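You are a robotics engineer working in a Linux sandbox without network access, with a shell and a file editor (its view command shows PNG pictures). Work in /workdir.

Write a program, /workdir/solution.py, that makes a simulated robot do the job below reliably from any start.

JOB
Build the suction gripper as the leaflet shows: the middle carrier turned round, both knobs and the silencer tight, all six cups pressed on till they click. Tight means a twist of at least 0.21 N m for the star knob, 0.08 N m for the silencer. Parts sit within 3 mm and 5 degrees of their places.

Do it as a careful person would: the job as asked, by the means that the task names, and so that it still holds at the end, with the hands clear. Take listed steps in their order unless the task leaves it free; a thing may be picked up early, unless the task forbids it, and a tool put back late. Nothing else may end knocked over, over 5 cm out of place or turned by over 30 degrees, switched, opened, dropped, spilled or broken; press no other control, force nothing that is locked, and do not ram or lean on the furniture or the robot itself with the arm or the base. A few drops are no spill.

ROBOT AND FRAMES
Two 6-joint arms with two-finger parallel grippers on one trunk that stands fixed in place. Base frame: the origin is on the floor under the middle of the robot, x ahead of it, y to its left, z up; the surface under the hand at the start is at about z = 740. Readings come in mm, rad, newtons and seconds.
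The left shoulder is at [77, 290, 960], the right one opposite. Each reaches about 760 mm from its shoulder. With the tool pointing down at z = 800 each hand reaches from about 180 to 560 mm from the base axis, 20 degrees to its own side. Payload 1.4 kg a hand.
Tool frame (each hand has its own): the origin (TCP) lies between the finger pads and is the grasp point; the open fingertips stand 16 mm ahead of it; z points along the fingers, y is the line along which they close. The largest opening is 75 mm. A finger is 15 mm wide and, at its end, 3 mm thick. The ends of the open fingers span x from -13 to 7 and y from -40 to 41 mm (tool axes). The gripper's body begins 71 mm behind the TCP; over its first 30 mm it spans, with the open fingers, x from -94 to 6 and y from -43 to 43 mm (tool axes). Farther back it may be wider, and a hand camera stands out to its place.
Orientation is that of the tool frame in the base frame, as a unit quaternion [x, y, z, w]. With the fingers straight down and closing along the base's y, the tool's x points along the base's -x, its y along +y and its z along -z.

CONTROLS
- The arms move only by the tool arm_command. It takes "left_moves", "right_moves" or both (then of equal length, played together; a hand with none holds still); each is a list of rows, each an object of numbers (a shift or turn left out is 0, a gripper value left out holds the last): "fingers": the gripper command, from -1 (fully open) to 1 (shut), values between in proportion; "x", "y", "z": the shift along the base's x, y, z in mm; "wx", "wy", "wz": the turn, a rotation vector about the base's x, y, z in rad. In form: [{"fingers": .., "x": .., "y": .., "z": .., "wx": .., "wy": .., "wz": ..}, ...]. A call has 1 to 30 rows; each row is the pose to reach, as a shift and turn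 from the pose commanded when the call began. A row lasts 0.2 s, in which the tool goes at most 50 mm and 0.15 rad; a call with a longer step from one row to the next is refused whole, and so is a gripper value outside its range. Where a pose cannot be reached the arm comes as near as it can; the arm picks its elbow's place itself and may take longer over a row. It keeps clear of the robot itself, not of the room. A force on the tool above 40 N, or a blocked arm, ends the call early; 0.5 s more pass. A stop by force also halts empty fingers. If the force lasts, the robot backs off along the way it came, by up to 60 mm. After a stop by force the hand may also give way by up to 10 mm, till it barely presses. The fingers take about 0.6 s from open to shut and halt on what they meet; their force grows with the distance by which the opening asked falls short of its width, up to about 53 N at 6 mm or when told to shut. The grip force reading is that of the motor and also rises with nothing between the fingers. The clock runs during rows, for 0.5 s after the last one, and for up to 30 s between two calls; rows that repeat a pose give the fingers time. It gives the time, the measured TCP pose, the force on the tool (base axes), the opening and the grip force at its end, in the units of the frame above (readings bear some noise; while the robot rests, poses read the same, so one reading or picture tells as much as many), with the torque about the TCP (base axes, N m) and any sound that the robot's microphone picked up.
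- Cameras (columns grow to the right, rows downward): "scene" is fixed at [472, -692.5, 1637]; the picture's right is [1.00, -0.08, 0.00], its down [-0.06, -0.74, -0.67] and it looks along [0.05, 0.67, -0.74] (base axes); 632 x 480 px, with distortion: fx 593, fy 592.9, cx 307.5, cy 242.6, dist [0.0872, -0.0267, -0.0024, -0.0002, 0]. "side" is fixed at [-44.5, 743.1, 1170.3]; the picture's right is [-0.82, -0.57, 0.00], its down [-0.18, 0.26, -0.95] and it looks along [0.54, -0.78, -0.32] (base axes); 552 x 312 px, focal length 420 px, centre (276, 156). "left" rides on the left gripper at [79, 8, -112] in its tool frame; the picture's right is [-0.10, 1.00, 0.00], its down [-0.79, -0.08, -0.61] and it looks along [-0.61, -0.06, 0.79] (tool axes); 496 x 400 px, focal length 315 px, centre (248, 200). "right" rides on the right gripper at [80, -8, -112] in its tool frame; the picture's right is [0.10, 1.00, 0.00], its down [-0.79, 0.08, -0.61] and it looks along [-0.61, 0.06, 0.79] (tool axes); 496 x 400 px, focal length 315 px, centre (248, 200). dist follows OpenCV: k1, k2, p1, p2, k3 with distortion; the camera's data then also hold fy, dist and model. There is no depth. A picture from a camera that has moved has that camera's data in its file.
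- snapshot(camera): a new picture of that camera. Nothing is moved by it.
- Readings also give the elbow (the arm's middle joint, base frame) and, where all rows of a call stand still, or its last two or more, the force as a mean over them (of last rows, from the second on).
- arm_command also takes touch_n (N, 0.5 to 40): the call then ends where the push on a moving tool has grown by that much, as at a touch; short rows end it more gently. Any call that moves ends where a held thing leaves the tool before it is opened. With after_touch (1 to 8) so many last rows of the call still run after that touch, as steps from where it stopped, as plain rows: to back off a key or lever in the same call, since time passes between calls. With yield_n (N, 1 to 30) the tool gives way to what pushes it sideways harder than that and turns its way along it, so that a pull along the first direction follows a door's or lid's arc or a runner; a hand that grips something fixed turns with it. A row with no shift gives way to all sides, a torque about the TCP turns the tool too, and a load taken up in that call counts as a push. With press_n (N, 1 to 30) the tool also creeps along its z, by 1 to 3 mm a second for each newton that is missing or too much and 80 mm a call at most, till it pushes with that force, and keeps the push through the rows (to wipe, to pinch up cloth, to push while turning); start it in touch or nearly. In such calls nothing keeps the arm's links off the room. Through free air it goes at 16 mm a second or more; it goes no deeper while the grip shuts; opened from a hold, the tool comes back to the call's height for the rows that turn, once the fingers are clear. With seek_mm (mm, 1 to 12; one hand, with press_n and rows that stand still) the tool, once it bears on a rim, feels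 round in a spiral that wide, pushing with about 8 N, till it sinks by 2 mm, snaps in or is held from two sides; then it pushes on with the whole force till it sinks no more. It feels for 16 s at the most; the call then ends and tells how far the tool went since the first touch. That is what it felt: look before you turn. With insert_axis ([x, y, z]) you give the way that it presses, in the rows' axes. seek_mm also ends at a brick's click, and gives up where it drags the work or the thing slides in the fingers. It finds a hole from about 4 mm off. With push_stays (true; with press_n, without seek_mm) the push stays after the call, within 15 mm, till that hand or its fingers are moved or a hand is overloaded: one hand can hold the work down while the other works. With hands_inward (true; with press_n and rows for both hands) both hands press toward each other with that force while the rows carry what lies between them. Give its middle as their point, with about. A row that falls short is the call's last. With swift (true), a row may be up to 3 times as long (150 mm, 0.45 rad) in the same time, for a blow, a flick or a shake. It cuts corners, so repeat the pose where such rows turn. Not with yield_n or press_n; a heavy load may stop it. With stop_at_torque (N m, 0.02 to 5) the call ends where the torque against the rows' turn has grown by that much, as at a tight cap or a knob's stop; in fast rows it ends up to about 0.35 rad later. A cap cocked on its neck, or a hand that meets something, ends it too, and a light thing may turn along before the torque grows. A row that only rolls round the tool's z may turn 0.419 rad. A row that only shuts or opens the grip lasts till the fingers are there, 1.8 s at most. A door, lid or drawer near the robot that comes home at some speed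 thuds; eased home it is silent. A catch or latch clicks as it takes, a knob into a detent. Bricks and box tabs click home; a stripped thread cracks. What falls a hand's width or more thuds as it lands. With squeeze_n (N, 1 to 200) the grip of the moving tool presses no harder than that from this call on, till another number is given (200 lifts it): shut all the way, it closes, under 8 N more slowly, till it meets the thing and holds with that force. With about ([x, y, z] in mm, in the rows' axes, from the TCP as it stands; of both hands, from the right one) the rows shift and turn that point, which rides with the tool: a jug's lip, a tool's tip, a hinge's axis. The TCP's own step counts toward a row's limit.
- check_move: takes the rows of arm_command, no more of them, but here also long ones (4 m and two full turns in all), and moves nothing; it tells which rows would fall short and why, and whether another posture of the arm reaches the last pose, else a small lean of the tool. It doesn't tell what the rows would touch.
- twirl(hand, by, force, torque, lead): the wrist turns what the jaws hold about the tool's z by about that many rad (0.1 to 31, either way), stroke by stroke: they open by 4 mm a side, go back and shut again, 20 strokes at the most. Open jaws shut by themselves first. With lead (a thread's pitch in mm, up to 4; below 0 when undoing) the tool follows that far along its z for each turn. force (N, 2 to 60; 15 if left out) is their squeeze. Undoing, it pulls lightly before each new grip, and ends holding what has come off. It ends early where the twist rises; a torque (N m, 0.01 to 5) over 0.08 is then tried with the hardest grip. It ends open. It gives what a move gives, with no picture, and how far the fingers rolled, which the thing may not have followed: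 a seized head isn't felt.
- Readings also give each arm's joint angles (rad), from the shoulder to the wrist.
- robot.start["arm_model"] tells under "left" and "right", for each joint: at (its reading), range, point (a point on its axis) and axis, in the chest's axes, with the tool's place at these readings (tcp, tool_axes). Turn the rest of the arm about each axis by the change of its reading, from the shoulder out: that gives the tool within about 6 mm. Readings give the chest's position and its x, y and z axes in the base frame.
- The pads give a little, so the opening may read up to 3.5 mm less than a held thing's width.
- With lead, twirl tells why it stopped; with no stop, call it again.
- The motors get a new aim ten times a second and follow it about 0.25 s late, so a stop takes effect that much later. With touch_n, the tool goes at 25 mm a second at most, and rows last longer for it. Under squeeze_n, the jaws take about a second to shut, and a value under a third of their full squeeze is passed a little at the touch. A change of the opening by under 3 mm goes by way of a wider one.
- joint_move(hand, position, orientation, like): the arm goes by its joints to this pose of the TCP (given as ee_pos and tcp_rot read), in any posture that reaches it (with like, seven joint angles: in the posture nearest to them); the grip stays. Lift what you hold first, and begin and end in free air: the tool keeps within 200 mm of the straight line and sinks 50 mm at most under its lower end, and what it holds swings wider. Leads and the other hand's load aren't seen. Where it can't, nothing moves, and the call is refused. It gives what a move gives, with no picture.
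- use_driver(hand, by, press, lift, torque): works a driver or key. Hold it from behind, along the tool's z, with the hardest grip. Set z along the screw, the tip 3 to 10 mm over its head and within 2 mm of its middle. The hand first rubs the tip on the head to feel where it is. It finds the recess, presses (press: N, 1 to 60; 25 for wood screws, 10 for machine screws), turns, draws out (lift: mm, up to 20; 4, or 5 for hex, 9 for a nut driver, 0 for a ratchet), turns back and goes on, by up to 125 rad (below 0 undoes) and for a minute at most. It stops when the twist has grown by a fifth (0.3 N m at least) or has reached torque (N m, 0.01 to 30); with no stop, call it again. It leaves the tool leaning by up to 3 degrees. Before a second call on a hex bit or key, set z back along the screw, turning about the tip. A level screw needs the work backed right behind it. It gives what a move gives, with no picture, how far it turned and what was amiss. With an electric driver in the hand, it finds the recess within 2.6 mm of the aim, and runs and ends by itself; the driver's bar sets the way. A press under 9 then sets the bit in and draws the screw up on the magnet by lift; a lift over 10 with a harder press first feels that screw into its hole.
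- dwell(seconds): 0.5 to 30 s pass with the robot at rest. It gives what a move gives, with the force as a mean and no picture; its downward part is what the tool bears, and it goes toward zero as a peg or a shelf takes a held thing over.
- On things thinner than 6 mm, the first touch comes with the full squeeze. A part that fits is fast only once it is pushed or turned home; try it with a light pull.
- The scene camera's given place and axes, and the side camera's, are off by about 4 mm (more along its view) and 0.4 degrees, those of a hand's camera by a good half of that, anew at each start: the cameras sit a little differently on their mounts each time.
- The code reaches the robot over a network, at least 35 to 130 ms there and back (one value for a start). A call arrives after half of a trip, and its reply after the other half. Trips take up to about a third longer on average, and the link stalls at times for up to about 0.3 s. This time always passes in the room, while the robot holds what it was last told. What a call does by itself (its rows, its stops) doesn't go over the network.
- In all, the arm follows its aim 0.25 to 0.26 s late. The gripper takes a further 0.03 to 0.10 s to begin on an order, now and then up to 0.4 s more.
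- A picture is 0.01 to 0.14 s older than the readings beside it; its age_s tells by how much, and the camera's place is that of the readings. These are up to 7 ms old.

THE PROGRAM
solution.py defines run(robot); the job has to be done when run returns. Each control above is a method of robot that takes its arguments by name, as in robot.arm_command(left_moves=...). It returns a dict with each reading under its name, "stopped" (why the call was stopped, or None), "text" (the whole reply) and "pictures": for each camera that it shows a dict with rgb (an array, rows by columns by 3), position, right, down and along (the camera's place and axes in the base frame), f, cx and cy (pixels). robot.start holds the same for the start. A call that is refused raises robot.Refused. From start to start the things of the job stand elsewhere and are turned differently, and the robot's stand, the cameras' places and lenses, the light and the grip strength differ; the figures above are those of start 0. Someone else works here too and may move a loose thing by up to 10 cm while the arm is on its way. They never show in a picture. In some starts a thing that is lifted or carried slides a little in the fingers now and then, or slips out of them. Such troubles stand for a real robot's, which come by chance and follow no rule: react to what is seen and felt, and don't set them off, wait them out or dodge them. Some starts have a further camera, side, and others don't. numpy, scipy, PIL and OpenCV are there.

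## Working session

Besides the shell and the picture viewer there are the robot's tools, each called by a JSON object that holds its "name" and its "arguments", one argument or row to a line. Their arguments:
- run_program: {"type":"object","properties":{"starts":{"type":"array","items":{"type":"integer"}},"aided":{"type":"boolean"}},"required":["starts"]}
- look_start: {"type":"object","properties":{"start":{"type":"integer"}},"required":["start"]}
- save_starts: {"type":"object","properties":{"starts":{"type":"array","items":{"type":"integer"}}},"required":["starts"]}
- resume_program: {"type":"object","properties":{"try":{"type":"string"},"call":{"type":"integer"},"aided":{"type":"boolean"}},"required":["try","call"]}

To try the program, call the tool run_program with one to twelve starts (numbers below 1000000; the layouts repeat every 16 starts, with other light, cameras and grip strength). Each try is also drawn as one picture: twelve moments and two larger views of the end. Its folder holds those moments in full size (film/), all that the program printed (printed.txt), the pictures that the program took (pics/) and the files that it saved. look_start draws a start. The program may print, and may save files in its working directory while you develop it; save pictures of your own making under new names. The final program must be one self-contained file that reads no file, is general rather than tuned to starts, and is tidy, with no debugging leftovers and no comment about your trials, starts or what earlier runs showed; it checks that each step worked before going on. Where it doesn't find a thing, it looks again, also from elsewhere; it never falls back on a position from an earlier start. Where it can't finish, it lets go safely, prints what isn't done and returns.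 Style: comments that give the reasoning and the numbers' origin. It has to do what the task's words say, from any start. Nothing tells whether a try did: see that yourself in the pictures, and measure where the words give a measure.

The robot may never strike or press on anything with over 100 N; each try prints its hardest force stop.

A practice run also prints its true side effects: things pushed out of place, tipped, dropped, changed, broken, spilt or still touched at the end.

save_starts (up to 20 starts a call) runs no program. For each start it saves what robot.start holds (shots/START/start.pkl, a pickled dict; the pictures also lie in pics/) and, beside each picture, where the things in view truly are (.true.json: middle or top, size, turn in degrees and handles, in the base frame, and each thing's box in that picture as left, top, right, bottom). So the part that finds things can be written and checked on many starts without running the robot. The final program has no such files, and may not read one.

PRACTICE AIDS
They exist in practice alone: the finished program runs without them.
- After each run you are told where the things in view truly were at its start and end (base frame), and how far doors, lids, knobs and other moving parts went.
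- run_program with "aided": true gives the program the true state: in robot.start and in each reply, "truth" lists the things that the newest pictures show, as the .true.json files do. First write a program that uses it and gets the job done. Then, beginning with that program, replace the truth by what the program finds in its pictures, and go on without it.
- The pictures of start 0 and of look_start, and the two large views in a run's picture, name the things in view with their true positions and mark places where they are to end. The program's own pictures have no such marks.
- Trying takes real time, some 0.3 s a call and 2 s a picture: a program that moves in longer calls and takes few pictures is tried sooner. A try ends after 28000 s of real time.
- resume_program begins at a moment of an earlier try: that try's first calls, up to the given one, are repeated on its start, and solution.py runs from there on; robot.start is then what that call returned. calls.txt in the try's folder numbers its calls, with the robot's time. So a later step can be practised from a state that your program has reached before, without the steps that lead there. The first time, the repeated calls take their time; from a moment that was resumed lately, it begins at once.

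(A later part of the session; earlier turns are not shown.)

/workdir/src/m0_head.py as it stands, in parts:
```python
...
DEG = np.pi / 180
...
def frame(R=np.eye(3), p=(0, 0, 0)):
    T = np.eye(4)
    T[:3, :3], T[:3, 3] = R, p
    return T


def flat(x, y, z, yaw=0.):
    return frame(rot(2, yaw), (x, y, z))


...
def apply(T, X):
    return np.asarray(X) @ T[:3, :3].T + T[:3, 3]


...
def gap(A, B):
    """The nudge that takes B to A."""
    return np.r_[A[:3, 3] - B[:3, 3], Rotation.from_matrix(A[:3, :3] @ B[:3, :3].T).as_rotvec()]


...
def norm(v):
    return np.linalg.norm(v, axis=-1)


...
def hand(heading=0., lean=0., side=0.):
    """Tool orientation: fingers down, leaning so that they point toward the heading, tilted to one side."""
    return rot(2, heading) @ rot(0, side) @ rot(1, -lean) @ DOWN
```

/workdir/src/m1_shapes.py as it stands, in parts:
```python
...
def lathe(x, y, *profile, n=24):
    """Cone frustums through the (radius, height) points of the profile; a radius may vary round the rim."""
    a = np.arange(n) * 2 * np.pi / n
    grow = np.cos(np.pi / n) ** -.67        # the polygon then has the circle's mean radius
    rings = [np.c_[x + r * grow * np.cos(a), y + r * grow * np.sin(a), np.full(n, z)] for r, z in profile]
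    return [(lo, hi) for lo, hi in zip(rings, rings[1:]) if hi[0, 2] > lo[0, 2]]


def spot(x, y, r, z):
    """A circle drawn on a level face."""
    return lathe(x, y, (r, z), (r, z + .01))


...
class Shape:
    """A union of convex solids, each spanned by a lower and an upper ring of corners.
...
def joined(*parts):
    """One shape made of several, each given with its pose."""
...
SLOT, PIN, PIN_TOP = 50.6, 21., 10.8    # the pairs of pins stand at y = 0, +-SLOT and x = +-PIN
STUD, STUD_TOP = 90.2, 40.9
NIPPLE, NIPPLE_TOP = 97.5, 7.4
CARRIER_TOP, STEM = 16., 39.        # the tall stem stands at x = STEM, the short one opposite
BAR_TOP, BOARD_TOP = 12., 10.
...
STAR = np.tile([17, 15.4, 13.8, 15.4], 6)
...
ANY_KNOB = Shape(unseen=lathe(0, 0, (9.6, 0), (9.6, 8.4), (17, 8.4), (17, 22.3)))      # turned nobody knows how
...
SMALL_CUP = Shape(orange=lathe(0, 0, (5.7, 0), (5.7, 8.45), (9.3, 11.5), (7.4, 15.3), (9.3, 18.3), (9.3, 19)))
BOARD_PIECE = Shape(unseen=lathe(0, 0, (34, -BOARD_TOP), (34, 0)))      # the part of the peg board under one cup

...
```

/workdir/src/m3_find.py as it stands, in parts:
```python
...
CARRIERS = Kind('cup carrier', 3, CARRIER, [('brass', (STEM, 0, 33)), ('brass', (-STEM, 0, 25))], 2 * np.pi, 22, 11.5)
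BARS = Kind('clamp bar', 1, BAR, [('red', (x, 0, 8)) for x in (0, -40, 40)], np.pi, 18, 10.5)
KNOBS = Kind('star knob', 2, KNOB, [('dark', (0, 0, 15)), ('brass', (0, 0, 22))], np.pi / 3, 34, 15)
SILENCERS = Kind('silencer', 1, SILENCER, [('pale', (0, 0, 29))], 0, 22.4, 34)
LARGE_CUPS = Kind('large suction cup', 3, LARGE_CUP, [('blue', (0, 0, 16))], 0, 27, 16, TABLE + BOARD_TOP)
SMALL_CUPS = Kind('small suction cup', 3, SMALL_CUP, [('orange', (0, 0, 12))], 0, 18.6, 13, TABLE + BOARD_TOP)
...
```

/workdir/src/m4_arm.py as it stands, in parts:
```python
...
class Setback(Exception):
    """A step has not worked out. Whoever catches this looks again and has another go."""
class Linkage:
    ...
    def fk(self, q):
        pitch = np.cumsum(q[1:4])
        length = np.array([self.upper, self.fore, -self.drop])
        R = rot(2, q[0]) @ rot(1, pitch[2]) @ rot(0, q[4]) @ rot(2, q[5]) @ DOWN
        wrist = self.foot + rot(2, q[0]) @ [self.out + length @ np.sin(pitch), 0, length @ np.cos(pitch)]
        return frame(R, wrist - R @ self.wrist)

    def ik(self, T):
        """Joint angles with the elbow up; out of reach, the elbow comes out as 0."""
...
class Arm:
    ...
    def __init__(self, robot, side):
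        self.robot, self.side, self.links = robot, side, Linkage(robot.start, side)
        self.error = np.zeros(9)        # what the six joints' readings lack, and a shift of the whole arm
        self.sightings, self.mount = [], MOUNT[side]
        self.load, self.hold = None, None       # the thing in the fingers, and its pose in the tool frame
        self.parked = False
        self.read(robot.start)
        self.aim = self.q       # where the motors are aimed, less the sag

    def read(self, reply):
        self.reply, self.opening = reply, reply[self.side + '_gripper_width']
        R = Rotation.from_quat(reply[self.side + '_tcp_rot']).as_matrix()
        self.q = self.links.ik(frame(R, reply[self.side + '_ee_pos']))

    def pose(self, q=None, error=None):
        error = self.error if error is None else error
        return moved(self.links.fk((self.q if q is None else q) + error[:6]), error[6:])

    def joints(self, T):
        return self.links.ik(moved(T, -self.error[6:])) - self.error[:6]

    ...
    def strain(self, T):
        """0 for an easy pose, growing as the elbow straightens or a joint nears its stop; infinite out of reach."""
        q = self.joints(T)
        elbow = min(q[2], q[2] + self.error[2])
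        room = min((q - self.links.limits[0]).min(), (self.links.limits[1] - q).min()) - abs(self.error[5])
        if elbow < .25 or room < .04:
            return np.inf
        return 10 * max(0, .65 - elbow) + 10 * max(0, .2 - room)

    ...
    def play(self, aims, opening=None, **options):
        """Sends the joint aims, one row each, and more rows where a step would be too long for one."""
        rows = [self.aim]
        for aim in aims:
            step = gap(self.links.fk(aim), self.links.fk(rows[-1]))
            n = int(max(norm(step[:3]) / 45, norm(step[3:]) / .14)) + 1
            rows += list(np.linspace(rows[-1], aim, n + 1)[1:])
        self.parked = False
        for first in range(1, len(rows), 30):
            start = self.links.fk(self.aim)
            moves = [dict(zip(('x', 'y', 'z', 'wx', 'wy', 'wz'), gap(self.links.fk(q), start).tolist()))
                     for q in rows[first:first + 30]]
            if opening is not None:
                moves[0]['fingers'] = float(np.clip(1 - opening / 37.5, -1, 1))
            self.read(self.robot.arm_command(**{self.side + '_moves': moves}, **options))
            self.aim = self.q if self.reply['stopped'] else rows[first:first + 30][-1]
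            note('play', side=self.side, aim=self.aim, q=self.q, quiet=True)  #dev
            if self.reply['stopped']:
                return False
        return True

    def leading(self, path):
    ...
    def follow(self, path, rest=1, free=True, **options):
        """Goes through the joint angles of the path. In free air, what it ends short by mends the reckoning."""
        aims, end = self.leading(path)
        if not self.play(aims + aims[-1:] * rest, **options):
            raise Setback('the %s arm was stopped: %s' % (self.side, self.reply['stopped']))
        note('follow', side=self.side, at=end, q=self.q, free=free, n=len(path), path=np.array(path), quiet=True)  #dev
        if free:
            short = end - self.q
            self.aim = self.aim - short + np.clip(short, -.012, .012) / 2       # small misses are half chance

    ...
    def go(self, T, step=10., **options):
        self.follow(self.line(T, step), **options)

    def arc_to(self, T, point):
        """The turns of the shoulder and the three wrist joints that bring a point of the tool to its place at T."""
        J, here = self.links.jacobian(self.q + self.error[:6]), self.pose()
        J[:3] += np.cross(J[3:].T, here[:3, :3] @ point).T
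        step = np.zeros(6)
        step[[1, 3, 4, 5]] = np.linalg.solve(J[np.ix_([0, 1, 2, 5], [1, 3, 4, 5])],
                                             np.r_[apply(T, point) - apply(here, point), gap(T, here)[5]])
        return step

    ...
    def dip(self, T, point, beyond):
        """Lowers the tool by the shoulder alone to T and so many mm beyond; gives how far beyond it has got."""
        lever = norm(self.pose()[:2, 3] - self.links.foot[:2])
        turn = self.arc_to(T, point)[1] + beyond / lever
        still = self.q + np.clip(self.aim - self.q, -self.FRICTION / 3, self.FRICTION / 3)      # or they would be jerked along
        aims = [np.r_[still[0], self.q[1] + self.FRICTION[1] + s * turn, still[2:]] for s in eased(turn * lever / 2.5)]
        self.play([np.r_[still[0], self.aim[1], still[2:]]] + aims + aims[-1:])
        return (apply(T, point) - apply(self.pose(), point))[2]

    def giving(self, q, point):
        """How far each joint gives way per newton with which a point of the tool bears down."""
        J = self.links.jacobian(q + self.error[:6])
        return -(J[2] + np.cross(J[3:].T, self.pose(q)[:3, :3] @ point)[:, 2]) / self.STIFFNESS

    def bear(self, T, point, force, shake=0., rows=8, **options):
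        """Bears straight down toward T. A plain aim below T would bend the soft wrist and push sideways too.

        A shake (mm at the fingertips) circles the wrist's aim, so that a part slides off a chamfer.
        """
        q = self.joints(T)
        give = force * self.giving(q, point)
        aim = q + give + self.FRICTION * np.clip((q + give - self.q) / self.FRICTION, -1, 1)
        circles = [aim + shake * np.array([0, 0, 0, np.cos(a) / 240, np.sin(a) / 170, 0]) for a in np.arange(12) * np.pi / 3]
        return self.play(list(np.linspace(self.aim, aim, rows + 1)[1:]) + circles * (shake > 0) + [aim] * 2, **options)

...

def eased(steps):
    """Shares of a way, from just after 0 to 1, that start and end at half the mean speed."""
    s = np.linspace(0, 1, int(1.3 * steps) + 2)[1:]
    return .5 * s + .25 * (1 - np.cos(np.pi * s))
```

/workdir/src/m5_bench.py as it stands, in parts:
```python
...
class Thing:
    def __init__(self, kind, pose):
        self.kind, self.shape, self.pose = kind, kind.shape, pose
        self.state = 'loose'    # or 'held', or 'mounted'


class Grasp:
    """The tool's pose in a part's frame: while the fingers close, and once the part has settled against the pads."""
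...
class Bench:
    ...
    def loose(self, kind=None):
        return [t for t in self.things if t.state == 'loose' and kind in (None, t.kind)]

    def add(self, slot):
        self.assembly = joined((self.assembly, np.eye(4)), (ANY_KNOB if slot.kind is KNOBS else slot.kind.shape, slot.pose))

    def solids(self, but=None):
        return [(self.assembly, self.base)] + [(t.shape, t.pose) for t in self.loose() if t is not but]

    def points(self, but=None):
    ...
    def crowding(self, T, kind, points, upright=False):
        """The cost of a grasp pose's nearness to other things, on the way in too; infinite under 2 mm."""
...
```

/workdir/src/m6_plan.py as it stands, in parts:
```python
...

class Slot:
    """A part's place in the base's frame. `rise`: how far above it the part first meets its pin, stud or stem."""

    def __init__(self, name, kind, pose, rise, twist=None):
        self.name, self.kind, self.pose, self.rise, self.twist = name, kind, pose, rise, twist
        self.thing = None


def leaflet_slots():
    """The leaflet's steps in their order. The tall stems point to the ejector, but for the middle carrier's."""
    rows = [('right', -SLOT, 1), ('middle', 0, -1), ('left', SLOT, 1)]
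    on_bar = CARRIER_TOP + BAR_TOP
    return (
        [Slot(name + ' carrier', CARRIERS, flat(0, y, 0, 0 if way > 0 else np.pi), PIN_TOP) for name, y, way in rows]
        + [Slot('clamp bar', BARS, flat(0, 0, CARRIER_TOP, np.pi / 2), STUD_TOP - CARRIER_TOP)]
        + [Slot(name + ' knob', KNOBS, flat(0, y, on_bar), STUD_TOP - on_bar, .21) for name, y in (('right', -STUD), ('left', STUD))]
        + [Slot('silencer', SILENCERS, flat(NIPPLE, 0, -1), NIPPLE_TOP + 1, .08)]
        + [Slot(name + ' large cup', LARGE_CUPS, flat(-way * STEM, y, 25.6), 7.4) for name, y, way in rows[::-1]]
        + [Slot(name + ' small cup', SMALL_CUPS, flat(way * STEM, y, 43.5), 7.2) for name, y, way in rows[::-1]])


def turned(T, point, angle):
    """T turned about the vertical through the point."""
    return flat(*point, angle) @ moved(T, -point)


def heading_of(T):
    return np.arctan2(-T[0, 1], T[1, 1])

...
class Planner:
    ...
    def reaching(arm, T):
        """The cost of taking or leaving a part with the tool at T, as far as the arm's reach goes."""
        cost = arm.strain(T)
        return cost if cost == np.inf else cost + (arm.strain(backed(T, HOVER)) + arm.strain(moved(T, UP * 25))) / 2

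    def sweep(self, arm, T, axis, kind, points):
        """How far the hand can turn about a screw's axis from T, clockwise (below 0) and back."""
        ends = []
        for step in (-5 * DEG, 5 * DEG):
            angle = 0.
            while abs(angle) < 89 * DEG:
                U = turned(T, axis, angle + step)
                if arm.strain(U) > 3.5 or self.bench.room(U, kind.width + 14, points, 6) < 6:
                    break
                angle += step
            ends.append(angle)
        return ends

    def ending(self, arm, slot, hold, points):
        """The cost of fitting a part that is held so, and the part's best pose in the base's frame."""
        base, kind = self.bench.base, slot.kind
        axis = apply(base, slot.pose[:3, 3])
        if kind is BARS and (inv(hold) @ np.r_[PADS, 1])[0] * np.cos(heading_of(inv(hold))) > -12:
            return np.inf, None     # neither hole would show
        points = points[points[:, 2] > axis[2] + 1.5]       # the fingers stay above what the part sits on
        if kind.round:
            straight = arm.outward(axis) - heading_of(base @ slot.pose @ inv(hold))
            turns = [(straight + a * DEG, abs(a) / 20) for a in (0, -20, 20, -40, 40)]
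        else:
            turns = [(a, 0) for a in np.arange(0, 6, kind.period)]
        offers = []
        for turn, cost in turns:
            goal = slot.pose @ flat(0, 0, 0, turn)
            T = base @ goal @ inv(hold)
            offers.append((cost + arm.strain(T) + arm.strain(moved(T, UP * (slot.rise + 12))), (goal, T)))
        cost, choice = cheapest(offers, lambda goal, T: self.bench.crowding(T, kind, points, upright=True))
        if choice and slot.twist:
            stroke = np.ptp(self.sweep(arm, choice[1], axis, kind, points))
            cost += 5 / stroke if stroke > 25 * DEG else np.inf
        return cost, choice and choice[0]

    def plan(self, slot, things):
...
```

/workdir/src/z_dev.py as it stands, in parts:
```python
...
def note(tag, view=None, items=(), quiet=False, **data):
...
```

```bash
cd /workdir; export OMP_NUM_THREADS=1; cp -r src src_old1; python3 - <<'E'
def sub(p,a,b):
    s=open(p).read();assert s.count(a)==1,(p,a,s.count(a));open(p,'w').write(s.replace(a,b))
p='src/m1_shapes.py';s=open(p).read()
a=s.index("STAR = ");b=s.index("BOARD_PIECE")
s=s[:a]+'''STAR = np.tile([16.7, 15.55, 14.1, 15.55], 6)
KNOB = Shape(dark=lathe(0, 0, (8.6, 0), (8.6, 9.35), (STAR, 9.35), (STAR, 21.05)) + spot(0, 0, 3.9, 22.56),
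             bevel=lathe(0, 0, (STAR, 21.05), (STAR - 1.35, 22.05)), brass=spot(0, 0, 6.53, 22.55))
SILENCER = Shape(dark=lathe(0, 0, (10.95, 0), (10.95, 9.8)), pale=lathe(0, 0, (10.95, 9.8), (10.95, 43.55)),
                 bevel=lathe(0, 0, (10.95, 43.55), (9.05, 44.8)))
LARGE_CUP = Shape(blue=lathe(0, 0, (7.03, 0), (7.03, 10), (13.53, 13.15), (9.3, 17.83), (13.7, 23.9)))
SMALL_CUP = Shape(orange=lathe(0, 0, (6.04, 0), (6.04, 8.93), (9.75, 11.08), (7.27, 14.85), (8.77, 17.6), (8.77, 18.9)))
'''+s[b:]
open(p,'w').write(s)

p='src/m4_arm.py'
sub(p,"""        self.load, self.hold = None, None       # the thing in the fingers, and its pose in the tool frame
        self.parked = False
""","""        self.load = None        # the thing in the fingers
        self.gripped = self.hold = None     # its pose in the tool frame: as it was gripped, and as it was last seen
        self.parked = self.clicked = False
""")
sub(p,"""        self.q = self.links.ik(frame(R, reply[self.side + '_ee_pos']))
""","""        self.q = self.links.ik(frame(R, reply[self.side + '_ee_pos']))
        self.clicked |= any(sound in reply.get('text', '') for sound in ('snap', 'click'))
""")
sub(p,"""        if elbow < .25 or room < .04:
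            return np.inf
        return 10 * max(0, .65 - elbow) + 10 * max(0, .2 - room)""","""        if elbow < .4 or room < .04:        # a straighter arm takes seconds to come to rest
            return np.inf
        return 10 * max(0, .7 - elbow) + 10 * max(0, .2 - room)""")
sub(p,"""            if self.reply['stopped']:
                return False
        return True
""","""            if self.reply['stopped']:
                raise Setback('the %s arm was stopped: %s' % (self.side, self.reply['stopped']))
""")
sub(p,"""        if not self.play(aims + aims[-1:] * rest, **options):
            raise Setback('the %s arm was stopped: %s' % (self.side, self.reply['stopped']))
""","""        self.play(aims + aims[-1:] * (rest + 3 * (end[2] < .55)), **options)
""")
sub(p,"""    def arc_to(self""","""    def settle(self, T, tolerance):
        \"\"\"Goes to T again, twice at most, while the hand rests farther off than the tolerance.\"\"\"
        for _ in range(2):
            if norm(gap(self.pose(), T)[:3]) > tolerance:
                self.go(T)

    def arc_to(self""")
s=open(p).read();a=s.index("    def bear(");b=s.index("def eased")
s=s[:a]+'''    def bear(self, T, point, force):
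        """Bears straight down toward T. A plain aim below T would bend the soft wrist and push sideways too."""
        q = self.joints(T)
        give = force * self.giving(q, point)
        aim = q + give + self.FRICTION * np.clip((q + give - self.q) / self.FRICTION, -1, 1)
        rows = 4 + int(norm(gap(self.links.fk(aim), self.links.fk(self.aim))[:3]) / 6)
        self.play(list(np.linspace(self.aim, aim, rows + 1)[1:]) + [aim])

    def relax(self):
        """Takes all pressure off the hand."""
        self.play([(self.aim + self.q) / 2, self.q])

    def open(self, opening):
        self.play([self.aim], opening)

    def grip(self, kind, force=200):
        """Shuts the fingers; 200 N means as hard as they can. The pads give, so the reading falls short of the width."""
        self.play([self.aim], 0, squeeze_n=force)
        note('grip', width=self.opening, force=self.reply[self.side + '_finger_force'], quiet=force < 200)  #dev
        if not self.holds(kind):
            raise Setback('the fingers have missed the %s' % kind.name)

    def holds(self, kind):
        return kind.width - 7 < self.opening < kind.width + 3


'''+s[b:]
s=s.replace('''so many mm beyond; gives how far beyond it has got."""''','''so many mm beyond."""''').replace("        return (apply(T, point) - apply(self.pose(), point))[2]\n","")
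open(p,'w').write(s)

p='src/m5_bench.py'
sub(p,"""        self.state = 'loose'    # or 'held', or 'mounted'""","""        self.state = 'loose'    # or 'held', 'mounted', or 'joined' once it counts as a piece of the base's shape""")
sub(p,"""    def add(self, slot):
        self.assembly = joined((self.assembly, np.eye(4)), (ANY_KNOB if slot.kind is KNOBS else slot.kind.shape, slot.pose))

    def solids(self, but=None):
        return [(self.assembly, self.base)] + [(t.shape, t.pose) for t in self.loose() if t is not but]
""","""    def join(self, slot):
        self.assembly, slot.thing.state = joined((self.assembly, np.eye(4)), (slot.kind.shape, slot.pose)), 'joined'

    def solids(self, but=None, states=('loose', 'mounted')):
        return [(self.assembly, self.base)] + [(t.shape, t.pose) for t in self.things if t.state in states and t is not but]
""")

p='src/m6_plan.py';s=open(p).read()
a=s.index("class Slot");b=s.index("def turned")
s=s[:a]+'''class Slot:
    """A part's place in the base's frame.

    rise:   how far above it the part first meets its pin, stud or stem
    thread: how far above it the part comes to rest before it is turned
    twist:  what counts as tight, in N m
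    """

    def __init__(self, name, kind, pose, rise, thread=0., twist=0.):
        self.name, self.kind, self.pose, self.rise, self.thread, self.twist = name, kind, pose, rise, thread, twist
        self.thing = None


def leaflet_slots():
    """The leaflet's steps in their order. The tall stems point to the ejector, but for the middle carrier's."""
    rows = [('right', -SLOT, 1), ('middle', 0, -1), ('left', SLOT, 1)]
    on_bar = CARRIER_TOP + BAR_TOP
    return (
        [Slot(name + ' carrier', CARRIERS, flat(0, y, 0, 0 if way > 0 else np.pi), PIN_TOP) for name, y, way in rows]
        + [Slot('clamp bar', BARS, flat(0, 0, CARRIER_TOP, np.pi / 2), STUD_TOP - CARRIER_TOP)]
        + [Slot(name + ' knob', KNOBS, flat(0, y, on_bar), STUD_TOP - on_bar, 7.2, .21)
           for name, y in (('right', -STUD), ('left', STUD))]
        + [Slot('silencer', SILENCERS, flat(NIPPLE, 0, 0), NIPPLE_TOP, 3.8, .08)]
        + [Slot(name + ' large cup', LARGE_CUPS, flat(-way * STEM, y, 26), 7.) for name, y, way in rows[::-1]]
        + [Slot(name + ' small cup', SMALL_CUPS, flat(way * STEM, y, 44), 7.) for name, y, way in rows[::-1]])


'''+s[b:]
s=s.replace("arm.strain(U) > 3.5 or","arm.strain(U) > 2 or")
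s=s.replace("""            stroke = np.ptp(self.sweep(arm, choice[1], axis, kind, points))
            cost += 5 / stroke if stroke > 25 * DEG else np.inf
        return cost, choice and choice[0]
""","""            first_turn = -self.sweep(arm, choice[1], axis, kind, points)[0]
            cost += max(0, 30 - first_turn / DEG) / 8
        return cost, choice and choice[0]

    def screwing(self, slot):
        \"\"\"(arm, grasp, least heading, greatest heading) for the longest strokes on a part that is on its thread.\"\"\"
        kind, axis = slot.kind, slot.thing.pose[:3, 3]
        points = self.bench.points(slot.thing)
        points = points[points[:, 2] > axis[2] - slot.thread + 1.5]
        offers = []
        for arm, lean in itertools.product(self.arms, range(10, 50, 5)):
            grasp, outward = Grasp(kind, 0, lean * DEG), arm.outward(axis)
            T = flat(*apply(self.bench.base, slot.pose[:3, 3]), outward) @ grasp.holding
            if self.reaching(arm, T) + self.bench.crowding(T, kind, points) < np.inf:
                lo, hi = self.sweep(arm, T, axis, kind, points)
                stroke = (hi - lo + .01) // kind.period * kind.period if kind.period else hi - lo
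                if stroke > 15 * DEG:
                    offers.append((20 / stroke + grasp.cost, (arm, grasp, outward + lo, outward + hi)))
        if not offers:
            raise Setback('neither hand can turn the %s' % slot.name)
        return min(offers, key=lambda offer: offer[0])[1]
""")
open(p,'w').write(s)
E
cat p3.py; cat k8.py
```

```text
import dv
from p2 import *
dv.note=lambda *a,**k:None
for st in map(int,sys.argv[1:]):
    arms,b=layout(st);P=Planner(b,arms);print('layout',st)
    for slot in leaflet_slots():
        out=[];t0=time.time()
        for leg in range(3):
            p=P.plan(slot,[t for t in b.things if t.kind is slot.kind and t.state=='loose'])
            if not p: out.append('NONE');break
            a,t,g,spot=p
            out.append('%s h%d l%d s%d a%d'%(a.side[0],wrap(g.heading+yaw_of(t.pose))/DEG,round(g.lean/DEG),round(np.arcsin(g.closing[2,1])/DEG),g.along))
            if spot is None:
                c,goal=P.ending(a,slot,inv(g.holding),b.points(t));T=b.base@goal@inv(inv(g.holding))
                out.append('end %.1f h%d'%(c,heading_of(T)/DEG))
                if slot.twist: out.append(str(np.array(P.sweep(a,T,(b.base@goal)[:3,3],slot.kind,b.points(t)))/DEG))
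                t.pose=b.base@goal;t.state='mounted';break
            t.pose=spot;out.append('-> %d %d %d'%(*spot[:2,3],yaw_of(spot)/DEG))
        print('  ',slot.name,'|',' '.join(out),'| %.0fs'%(time.time()-t0))
from show import *
L=load('008_start9')
class R: pass
r=R();r.start=L[0]['reply'];A={s:Arm(r,s) for s in('left','right')}
np.set_printoptions(precision=2,suppress=True,linewidth=200)
K=A['left'].links;print(K.foot,K.out,K.upper,K.fore,K.drop,K.wrist,K.limits)
for name,p,side in [('right knob',(500,-59,828+15),'right'),('left knob',(500,119,843),'left'),('left knob',(500,119,843),'right'),('sil',(597,30,799+34),'right'),('sil',(597,30,833),'left')]:
    a=A[side];p=np.array(p,float)
    for dz in (0,12):
      out=[]
      for lean in (0,5,10,15,20,25,30,35,40):
        R_=hand(a.outward(p),lean*DEG);T=frame(R_,p+UP*dz-R_@PADS)
        q=a.joints(T);out.append('%d:%.2f/%.2f'%(lean,q[2],K.limits[1][3]-q[3]))
      print(name,side,dz,' '.join(out))
```

```bash
cd /workdir && ls && wc -l src/* && cat build.py && cat src/m0*.py src/m1*.py
```

```text
a1.py
a2.py
a3.py
a4.py
b1.py
b2.py
b3.py
b4.py
ba.pkl
ba.py
ba0.py
ba2.py
base0.py
bfit.pkl
body.py
body2.py
build.py
c1.py
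c2.py
c3.py
c4.py
d1.py
d2.py
d3.py
dv.py
e1.py
e2.py
f1.py
geo.json
geo.py
k1.pkl
k1.py
k2.py
k3.py
k4.py
k5.py
k6.pkl
k6.py
k7.py
k8.py
kdata.pkl
kin.py
mont.py
p1.py
p2.py
p3.py
pf.py
pfit.pkl
pics
q1.py
q2.py
q3.py
q4.py
runs
s1.py
s2.py
s3.py
shots
show.py
solution.py
src
src_old1
start0
t1.py
t2.py
t3.py
t4.py
t5.py
t6.py
t7.py
t8.py
t9.py
v
vis.py
z1.py
z2.py
zoom.py
   43 src/a_kin.py
   91 src/m0_head.py
  177 src/m1_shapes.py
  183 src/m2_view.py
   58 src/m3_find.py
  258 src/m4_arm.py
   98 src/m5_bench.py
  167 src/m6_plan.py
  253 src/m7_job.py
   45 src/x_arm.py
   99 src/z_dev.py
 1472 total
"""build.py final | build.py dev [body.py [run checkpoint]]"""
import sys,os,pickle,base64
src=''.join(open('src/'+f).read() for f in sorted(os.listdir('src')) if f[0]=='m')
if sys.argv[1]=='final':
    src=''.join(l for l in src.splitlines(True) if not l.rstrip().endswith('#dev'))
else:
    src+=open('src/z_dev.py').read()
    if len(sys.argv)>2 and sys.argv[2]!='-': src+=open(sys.argv[2]).read()
    if len(sys.argv)>3:
        L=pickle.load(open(f'runs/{sys.argv[3]}/log.pkl','rb'))
        c=[e for e in L if e['tag']=='checkpoint' and (e['name']==sys.argv[4] or str(e['call'])==sys.argv[4])][-1]
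        st=pickle.loads(c['state']);r=[e['reply'] for e in L if e['call']<=c['call'] and 'left_ee_pos' in e.get('reply',{})][-1]
        st['reply']={k:v for k,v in r.items() if k not in('pictures','truth','arm_model')}
        src+='RESUME=pickle.loads(base64.b64decode(%r))\n'%base64.b64encode(pickle.dumps(st))
        print('resume',sys.argv[3],'call',c['call'])
compile(src,'solution.py','exec');open('solution.py','w').write(src)
"""Builds the suction gripper of the leaflet: carriers, clamp bar, star knobs, silencer and cups.

The arms are soft and their readings are off by several degrees, so nothing is placed by readings alone.
Outline models of the parts are fitted to the hand cameras' pictures, the bolted-down base serves as the
calibration target, and the last millimetre of each joint is found by touch.

Lengths are in mm, angles in rad, forces in N. A pose is a 4 x 4 matrix.
"""
import itertools

import cv2
import numpy as np
from scipy.spatial.transform import Rotation

DEG = np.pi / 180
UP = np.array([0., 0., 1.])


# ---------------------------------------------------------------- poses

def rot(axis, angle):
    """Rotation about the x (0), y (1) or z (2) axis."""
    c, s = np.cos(angle), np.sin(angle)
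    i, j = (axis + 1) % 3, (axis + 2) % 3
    R = np.eye(3)
    R[i, i], R[i, j], R[j, i], R[j, j] = c, -s, s, c
    return R


def frame(R=np.eye(3), p=(0, 0, 0)):
    T = np.eye(4)
    T[:3, :3], T[:3, 3] = R, p
    return T


def flat(x, y, z, yaw=0.):
    return frame(rot(2, yaw), (x, y, z))


def from_axes(axes, p):
    """Pose from three axes that are given with few decimals, so not quite square."""
    return frame(Rotation.from_matrix(np.transpose(axes)).as_matrix(), p)


def inv(T):
    return frame(T[:3, :3].T, -T[:3, :3].T @ T[:3, 3])


def apply(T, X):
    return np.asarray(X) @ T[:3, :3].T + T[:3, 3]


def moved(T, shift):
    return frame(T[:3, :3], T[:3, 3] + shift)


def nudge(T, d):
    """T shifted by d[:3] and turned about its own origin by the rotation vector d[3:]."""
    return frame(Rotation.from_rotvec(d[3:]).as_matrix() @ T[:3, :3], T[:3, 3] + d[:3])


def gap(A, B):
    """The nudge that takes B to A."""
    return np.r_[A[:3, 3] - B[:3, 3], Rotation.from_matrix(A[:3, :3] @ B[:3, :3].T).as_rotvec()]


def yaw_of(T):
    return np.arctan2(T[1, 0] - T[0, 1], T[0, 0] + T[1, 1])


def wrap(angle, period=2 * np.pi):
    return (angle + period / 2) % period - period / 2


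def norm(v):
    return np.linalg.norm(v, axis=-1)


def trust(mm, degrees, axes=np.eye(3)):
    """Information matrix of a pose that is known to so many mm and degrees (one number or one per axis)."""
    both = np.kron(np.eye(2), axes)
    return both @ np.diag(np.r_[np.ones(3) * mm, np.ones(3) * degrees * DEG] ** -2.) @ both.T


DOWN = np.diag([-1., 1., -1.])


def hand(heading=0., lean=0., side=0.):
    """Tool orientation: fingers down, leaning so that they point toward the heading, tilted to one side."""
    return rot(2, heading) @ rot(0, side) @ rot(1, -lean) @ DOWN


# ---------------------------------------------------------------- shapes

def ring(x0, x1, y0, y1, z):
    return np.array([[x0, y0, z], [x1, y0, z], [x1, y1, z], [x0, y1, z]], float)


def box(x0, x1, y0, y1, z0, z1):
    return [(ring(x0, x1, y0, y1, z0), ring(x0, x1, y0, y1, z1))]


def lathe(x, y, *profile, n=24):
    """Cone frustums through the (radius, height) points of the profile; a radius may vary round the rim."""
    a = np.arange(n) * 2 * np.pi / n
    grow = np.cos(np.pi / n) ** -.67        # the polygon then has the circle's mean radius
    rings = [np.c_[x + r * grow * np.cos(a), y + r * grow * np.sin(a), np.full(n, z)] for r, z in profile]
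    return [(lo, hi) for lo, hi in zip(rings, rings[1:]) if hi[0, 2] > lo[0, 2]]


def spot(x, y, r, z):
    """A circle drawn on a level face."""
    return lathe(x, y, (r, z), (r, z + .01))


def patch(a, b, c, d, step):
    """Points about a step apart on the quadrangle with the opposite sides a-b and c-d."""
    u, v = ((np.arange(n) + .5) / n for n in (int(norm(a - b) / step) + 1, int(norm(a - c) / step) + 1))
    u, v = u[:, None, None], v[None, :, None]
    return ((a * u + b * (1 - u)) * v + (c * u + d * (1 - u)) * (1 - v)).reshape(-1, 3)


class Shape:
    """A union of convex solids, each spanned by a lower and an upper ring of corners.

    The solids are given by colour. Those named 'unseen' hide what is behind them and are in the way,
    but their edges are too faint or too rough to fit to; 'lines' have edges but no sure colour; a 'bevel' is
    rounded, so only its rim shows. Wires are bare edges.
    """
    FACES = 26      # 24 sides and two ends at most

    def __init__(self, wires=(), **coloured):
        self.solids = [solid for solids in coloured.values() for solid in solids]
        self.colours = [colour for colour, solids in coloured.items() for _ in solids]
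        self.planes = np.zeros((len(self.solids), self.FACES, 4))
        self.planes[:, :, 3] = 1e9
        self.balls = np.zeros((len(self.solids), 4))
        self.samples = None
        corners, edges, k = [], [np.zeros((0, 5), int)], 0
        for s, (lo, hi) in enumerate(self.solids):
            n = len(lo)
            i, j, one = np.arange(n), (np.arange(n) + 1) % n, np.ones(n, int)
            both = np.vstack([lo, hi])
            middle = both.mean(0)
            N = np.vstack([np.cross(hi[j] - lo, hi - lo[j]), np.cross(lo, lo[j]).sum(0), np.cross(hi, hi[j]).sum(0)])
            C = np.vstack([(lo + lo[j] + hi + hi[j]) / 4, lo.mean(0), hi.mean(0)])
            N *= (np.sign(((C - middle) * N).sum(1)) / norm(N))[:, None]
            self.planes[s, :n + 2] = np.c_[N, (N * C).sum(1)]
            self.balls[s] = np.r_[middle, norm(both - middle).max()]
            if self.colours[s] != 'unseen':
                # An edge is: two corners, the two faces that meet there, and whether it is a sharp one.
                f, sharp = self.FACES * s, one * (self.colours[s] != 'bevel')
                edges.append(np.c_[k + n + i, k + n + j, f + i, (f + n + 1) * one, sharp])
                if norm(hi[0] - lo[0]) > .02:
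                    edges.append(np.c_[k + j, k + n + j, f + i, f + j, sharp * (n == 4)])
                    edges.append(np.c_[k + i, k + j, f + i, (f + n) * one, one][sharp > 0])
            corners.append(both)
            k += 2 * n
        for wire in wires:
            i, one = k + np.arange(len(wire) - 1), np.ones(len(wire) - 1, int)
            edges.append(np.c_[i, i + 1, -one, -one, one])
            corners.append(wire)
            k += len(wire)
        self.corners, self.edges = np.vstack(corners), np.vstack(edges)
        self.half = np.ptp(self.corners, axis=0) / 2
        self.middle = self.corners.min(0) + self.half

    def skin(self):
        """Points at most 5 mm apart all over the surface, and the colour at each."""
        if self.samples is None:
            points, colours = [], []
            for (lo, hi), colour in zip(self.solids, self.colours):
                n = len(lo)
                quads = [(lo[i], lo[i - 1], hi[i], hi[i - 1]) for i in range(0, n, 1 + n // 20)]
                quads += [end[[0, n // 4, 3 * n // 4, n // 2]] for end in (lo, hi)]
                points.append(np.vstack([patch(*quad, 5.) for quad in quads]))
                colours += [colour] * len(points[-1])
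            self.samples = np.vstack(points), np.array(colours)
        return self.samples

    def hides(self, eye, X, margin):
        """For each point, whether the shape (grown by the margin) cuts the line of sight to it."""
        length = norm(X - eye)
        ray, centre = (X - eye) / length[:, None], self.balls[:, :3] - eye
        along, radius = ray @ centre.T, self.balls[:, 3] + 2 * abs(margin)
        i, s = np.nonzero((norm(centre) ** 2 - along ** 2 < radius ** 2) & (along - radius < length[:, None]))
        P = self.planes[s]
        slope = np.einsum('kfj,kj->kf', P[:, :, :3], ray[i])
        t = (P[:, :, 3] + margin - P[:, :, :3] @ eye) / np.where(abs(slope) < 1e-9, 1e-9, slope)
        enter, leave = np.where(slope < -1e-9, t, -1e9).max(1), np.where(slope < -1e-9, 1e9, t).min(1)
        hidden = np.zeros(len(X), bool)
        hidden[i[(enter < leave) & (enter < length[i]) & (leave > 0)]] = True
        return hidden

    def distance(self, X, most):
        """How far the nearest of the points stays outside the shape (never overrated), up to `most`."""
        X = X[(abs(X - self.middle) < self.half + most).all(1)]
        for (lo, hi), planes, ball in zip(self.solids, self.planes, self.balls):
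            near = X[((X - ball[:3]) ** 2) @ np.ones(3) < (ball[3] + most) ** 2]
            if len(near):
                most = min(most, (planes[:len(lo) + 2, :3] @ near.T - planes[:len(lo) + 2, 3:]).max(0).min())
        return most


def joined(*parts):
    """One shape made of several, each given with its pose."""
    coloured = {}
    for shape, T in parts:
        for (lo, hi), colour in zip(shape.solids, shape.colours):
            coloured.setdefault(colour, []).append((apply(T, lo), apply(T, hi)))
    return Shape(**coloured)


# All sizes below were measured on the parts in hand camera pictures, to about 0.3 mm.
# The base's frame lies on top of its plate, x toward the ejector; a part's frame lies under its middle.
TABLE, PLATE = 740., 800.           # heights of the mat and of the base's plate
SLOT, PIN, PIN_TOP = 50.6, 21., 10.8    # the pairs of pins stand at y = 0, +-SLOT and x = +-PIN
STUD, STUD_TOP = 90.2, 40.9
NIPPLE, NIPPLE_TOP = 97.5, 7.4
CARRIER_TOP, STEM = 16., 39.        # the tall stem stands at x = STEM, the short one opposite
BAR_TOP, BOARD_TOP = 12., 10.

POSTS = ([(x, y, 2.6, PIN_TOP) for y in (-SLOT, 0, SLOT) for x in (-PIN, PIN)]
         + [(0, y, 3.6, STUD_TOP) for y in (-STUD, STUD)])
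BASE = Shape(
    pale=box(-52.3, 52.3, -105.5, 105.5, -18.6, -3.6),
    dark=box(52.3, 110.9, -12, 12, -23.3, -1) + [s for y in (-SLOT, 0, SLOT) for s in spot(0, y, 7.1, 0)]
    + [s for x, y, r, top in POSTS for s in lathe(x, y, (r, 0), (r, top - 1.1), n=12)],
    brass=lathe(NIPPLE, 0, (4.55, -1), (4.55, NIPPLE_TOP - 1)),
    bevel=[(ring(-52.3, 52.3, -105.5, 105.5, -3.6), ring(-51.15, 51.15, -104.35, 104.35, 0))]
    + [s for x, y, r, top in POSTS + [(NIPPLE, 0, 4.55, NIPPLE_TOP)] for s in lathe(x, y, (r, top - 1.1), (r - 1.1, top), n=12)],
    unseen=box(-56, 56, -56, 56, TABLE - PLATE, -52) + box(-25, 25, -25, 25, -52, -18) + box(63, 83, -36, 0, -21, -3))
CARRIER = Shape(
    grey=box(-50, 50, -11, 11, 0, CARRIER_TOP) + spot(-PIN, 0, 3.1, CARRIER_TOP) + spot(PIN, 0, 3.1, CARRIER_TOP),
    brass=lathe(-STEM, 0, (6.75, 20), (6.75, 25.7), (3.5, 25.7), (3.5, 32.8), n=16)
    + lathe(STEM, 0, (5.15, 20), (5.15, 43.5), (2.3, 43.5), (2.3, 50.8), n=16),
    unseen=[s for x in (-STEM, STEM) for s in lathe(x, 0, (8.5, CARRIER_TOP), (8.5, 20), n=12)])
BAR = Shape(red=box(-103, 103, -9, 9, 0, BAR_TOP), lines=spot(-STUD, 0, 5.45, BAR_TOP) + spot(STUD, 0, 5.45, BAR_TOP))
STAR = np.tile([16.7, 15.55, 14.1, 15.55], 6)
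KNOB = Shape(dark=lathe(0, 0, (8.6, 0), (8.6, 9.35), (STAR, 9.35), (STAR, 21.05)) + spot(0, 0, 3.9, 22.56),
             bevel=lathe(0, 0, (STAR, 21.05), (STAR - 1.35, 22.05)), brass=spot(0, 0, 6.53, 22.55))
SILENCER = Shape(dark=lathe(0, 0, (10.95, 0), (10.95, 9.8)), pale=lathe(0, 0, (10.95, 9.8), (10.95, 43.55)),
                 bevel=lathe(0, 0, (10.95, 43.55), (9.05, 44.8)))
LARGE_CUP = Shape(blue=lathe(0, 0, (7.03, 0), (7.03, 10), (13.53, 13.15), (9.3, 17.83), (13.7, 23.9)))
SMALL_CUP = Shape(orange=lathe(0, 0, (6.04, 0), (6.04, 8.93), (9.75, 11.08), (7.27, 14.85), (8.77, 17.6), (8.77, 18.9)))
BOARD_PIECE = Shape(unseen=lathe(0, 0, (34, -BOARD_TOP), (34, 0)))      # the part of the peg board under one cup

# The hand cameras in their tool frames, and the rim of a finger as they see it (y from the pad outward).
MOUNT = {side: from_axes([[-.097 * s, .9952, 0], [-.787, -.077 * s, -.612], [-.609, -.06 * s, .7908]], [79.5, 7.8 * s, -111.4])
         for side, s in (('left', 1), ('right', -1))}
FINGER_RIM = np.array([[5.78, 23.96, -51.66], [5.7, 7.69, -12.5], [5.54, 2.7, 15.62], [4.69, 0, 15.42],
                       [-7.12, -.34, 12.72], [-45.84, 1.36, -29.31]])
# Cuts through a finger: z, the x of its back edge, its thickness. Its front edge runs straight at x = 5.7.
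FINGER_CUTS = [(-66, -90, 24), (-52, -90, 24), (-40, -56, 17), (-12.5, -31, 7.7), (15.6, -5, 2.7)]
GRIPPERS = {}


def gripper(opening):
    """The hand in its tool frame: body, motor, camera and the two wedge-shaped fingers."""
    half = round(opening) / 2
    if half not in GRIPPERS:
        solids = box(-94, 6, -43, 43, -100, -62) + box(-74, -14, -30, 30, -190, -100) + box(70, 103, -19, 19, -137, -105)
        for side in (-1, 1):
            cuts = [ring(back, 5.7, side * half, side * (half + thick), z) for z, back, thick in FINGER_CUTS]
            solids += zip(cuts, cuts[1:])
        GRIPPERS[half] = Shape(unseen=solids[:2] + solids[3:]), Shape(unseen=solids)
    return GRIPPERS[half]
```

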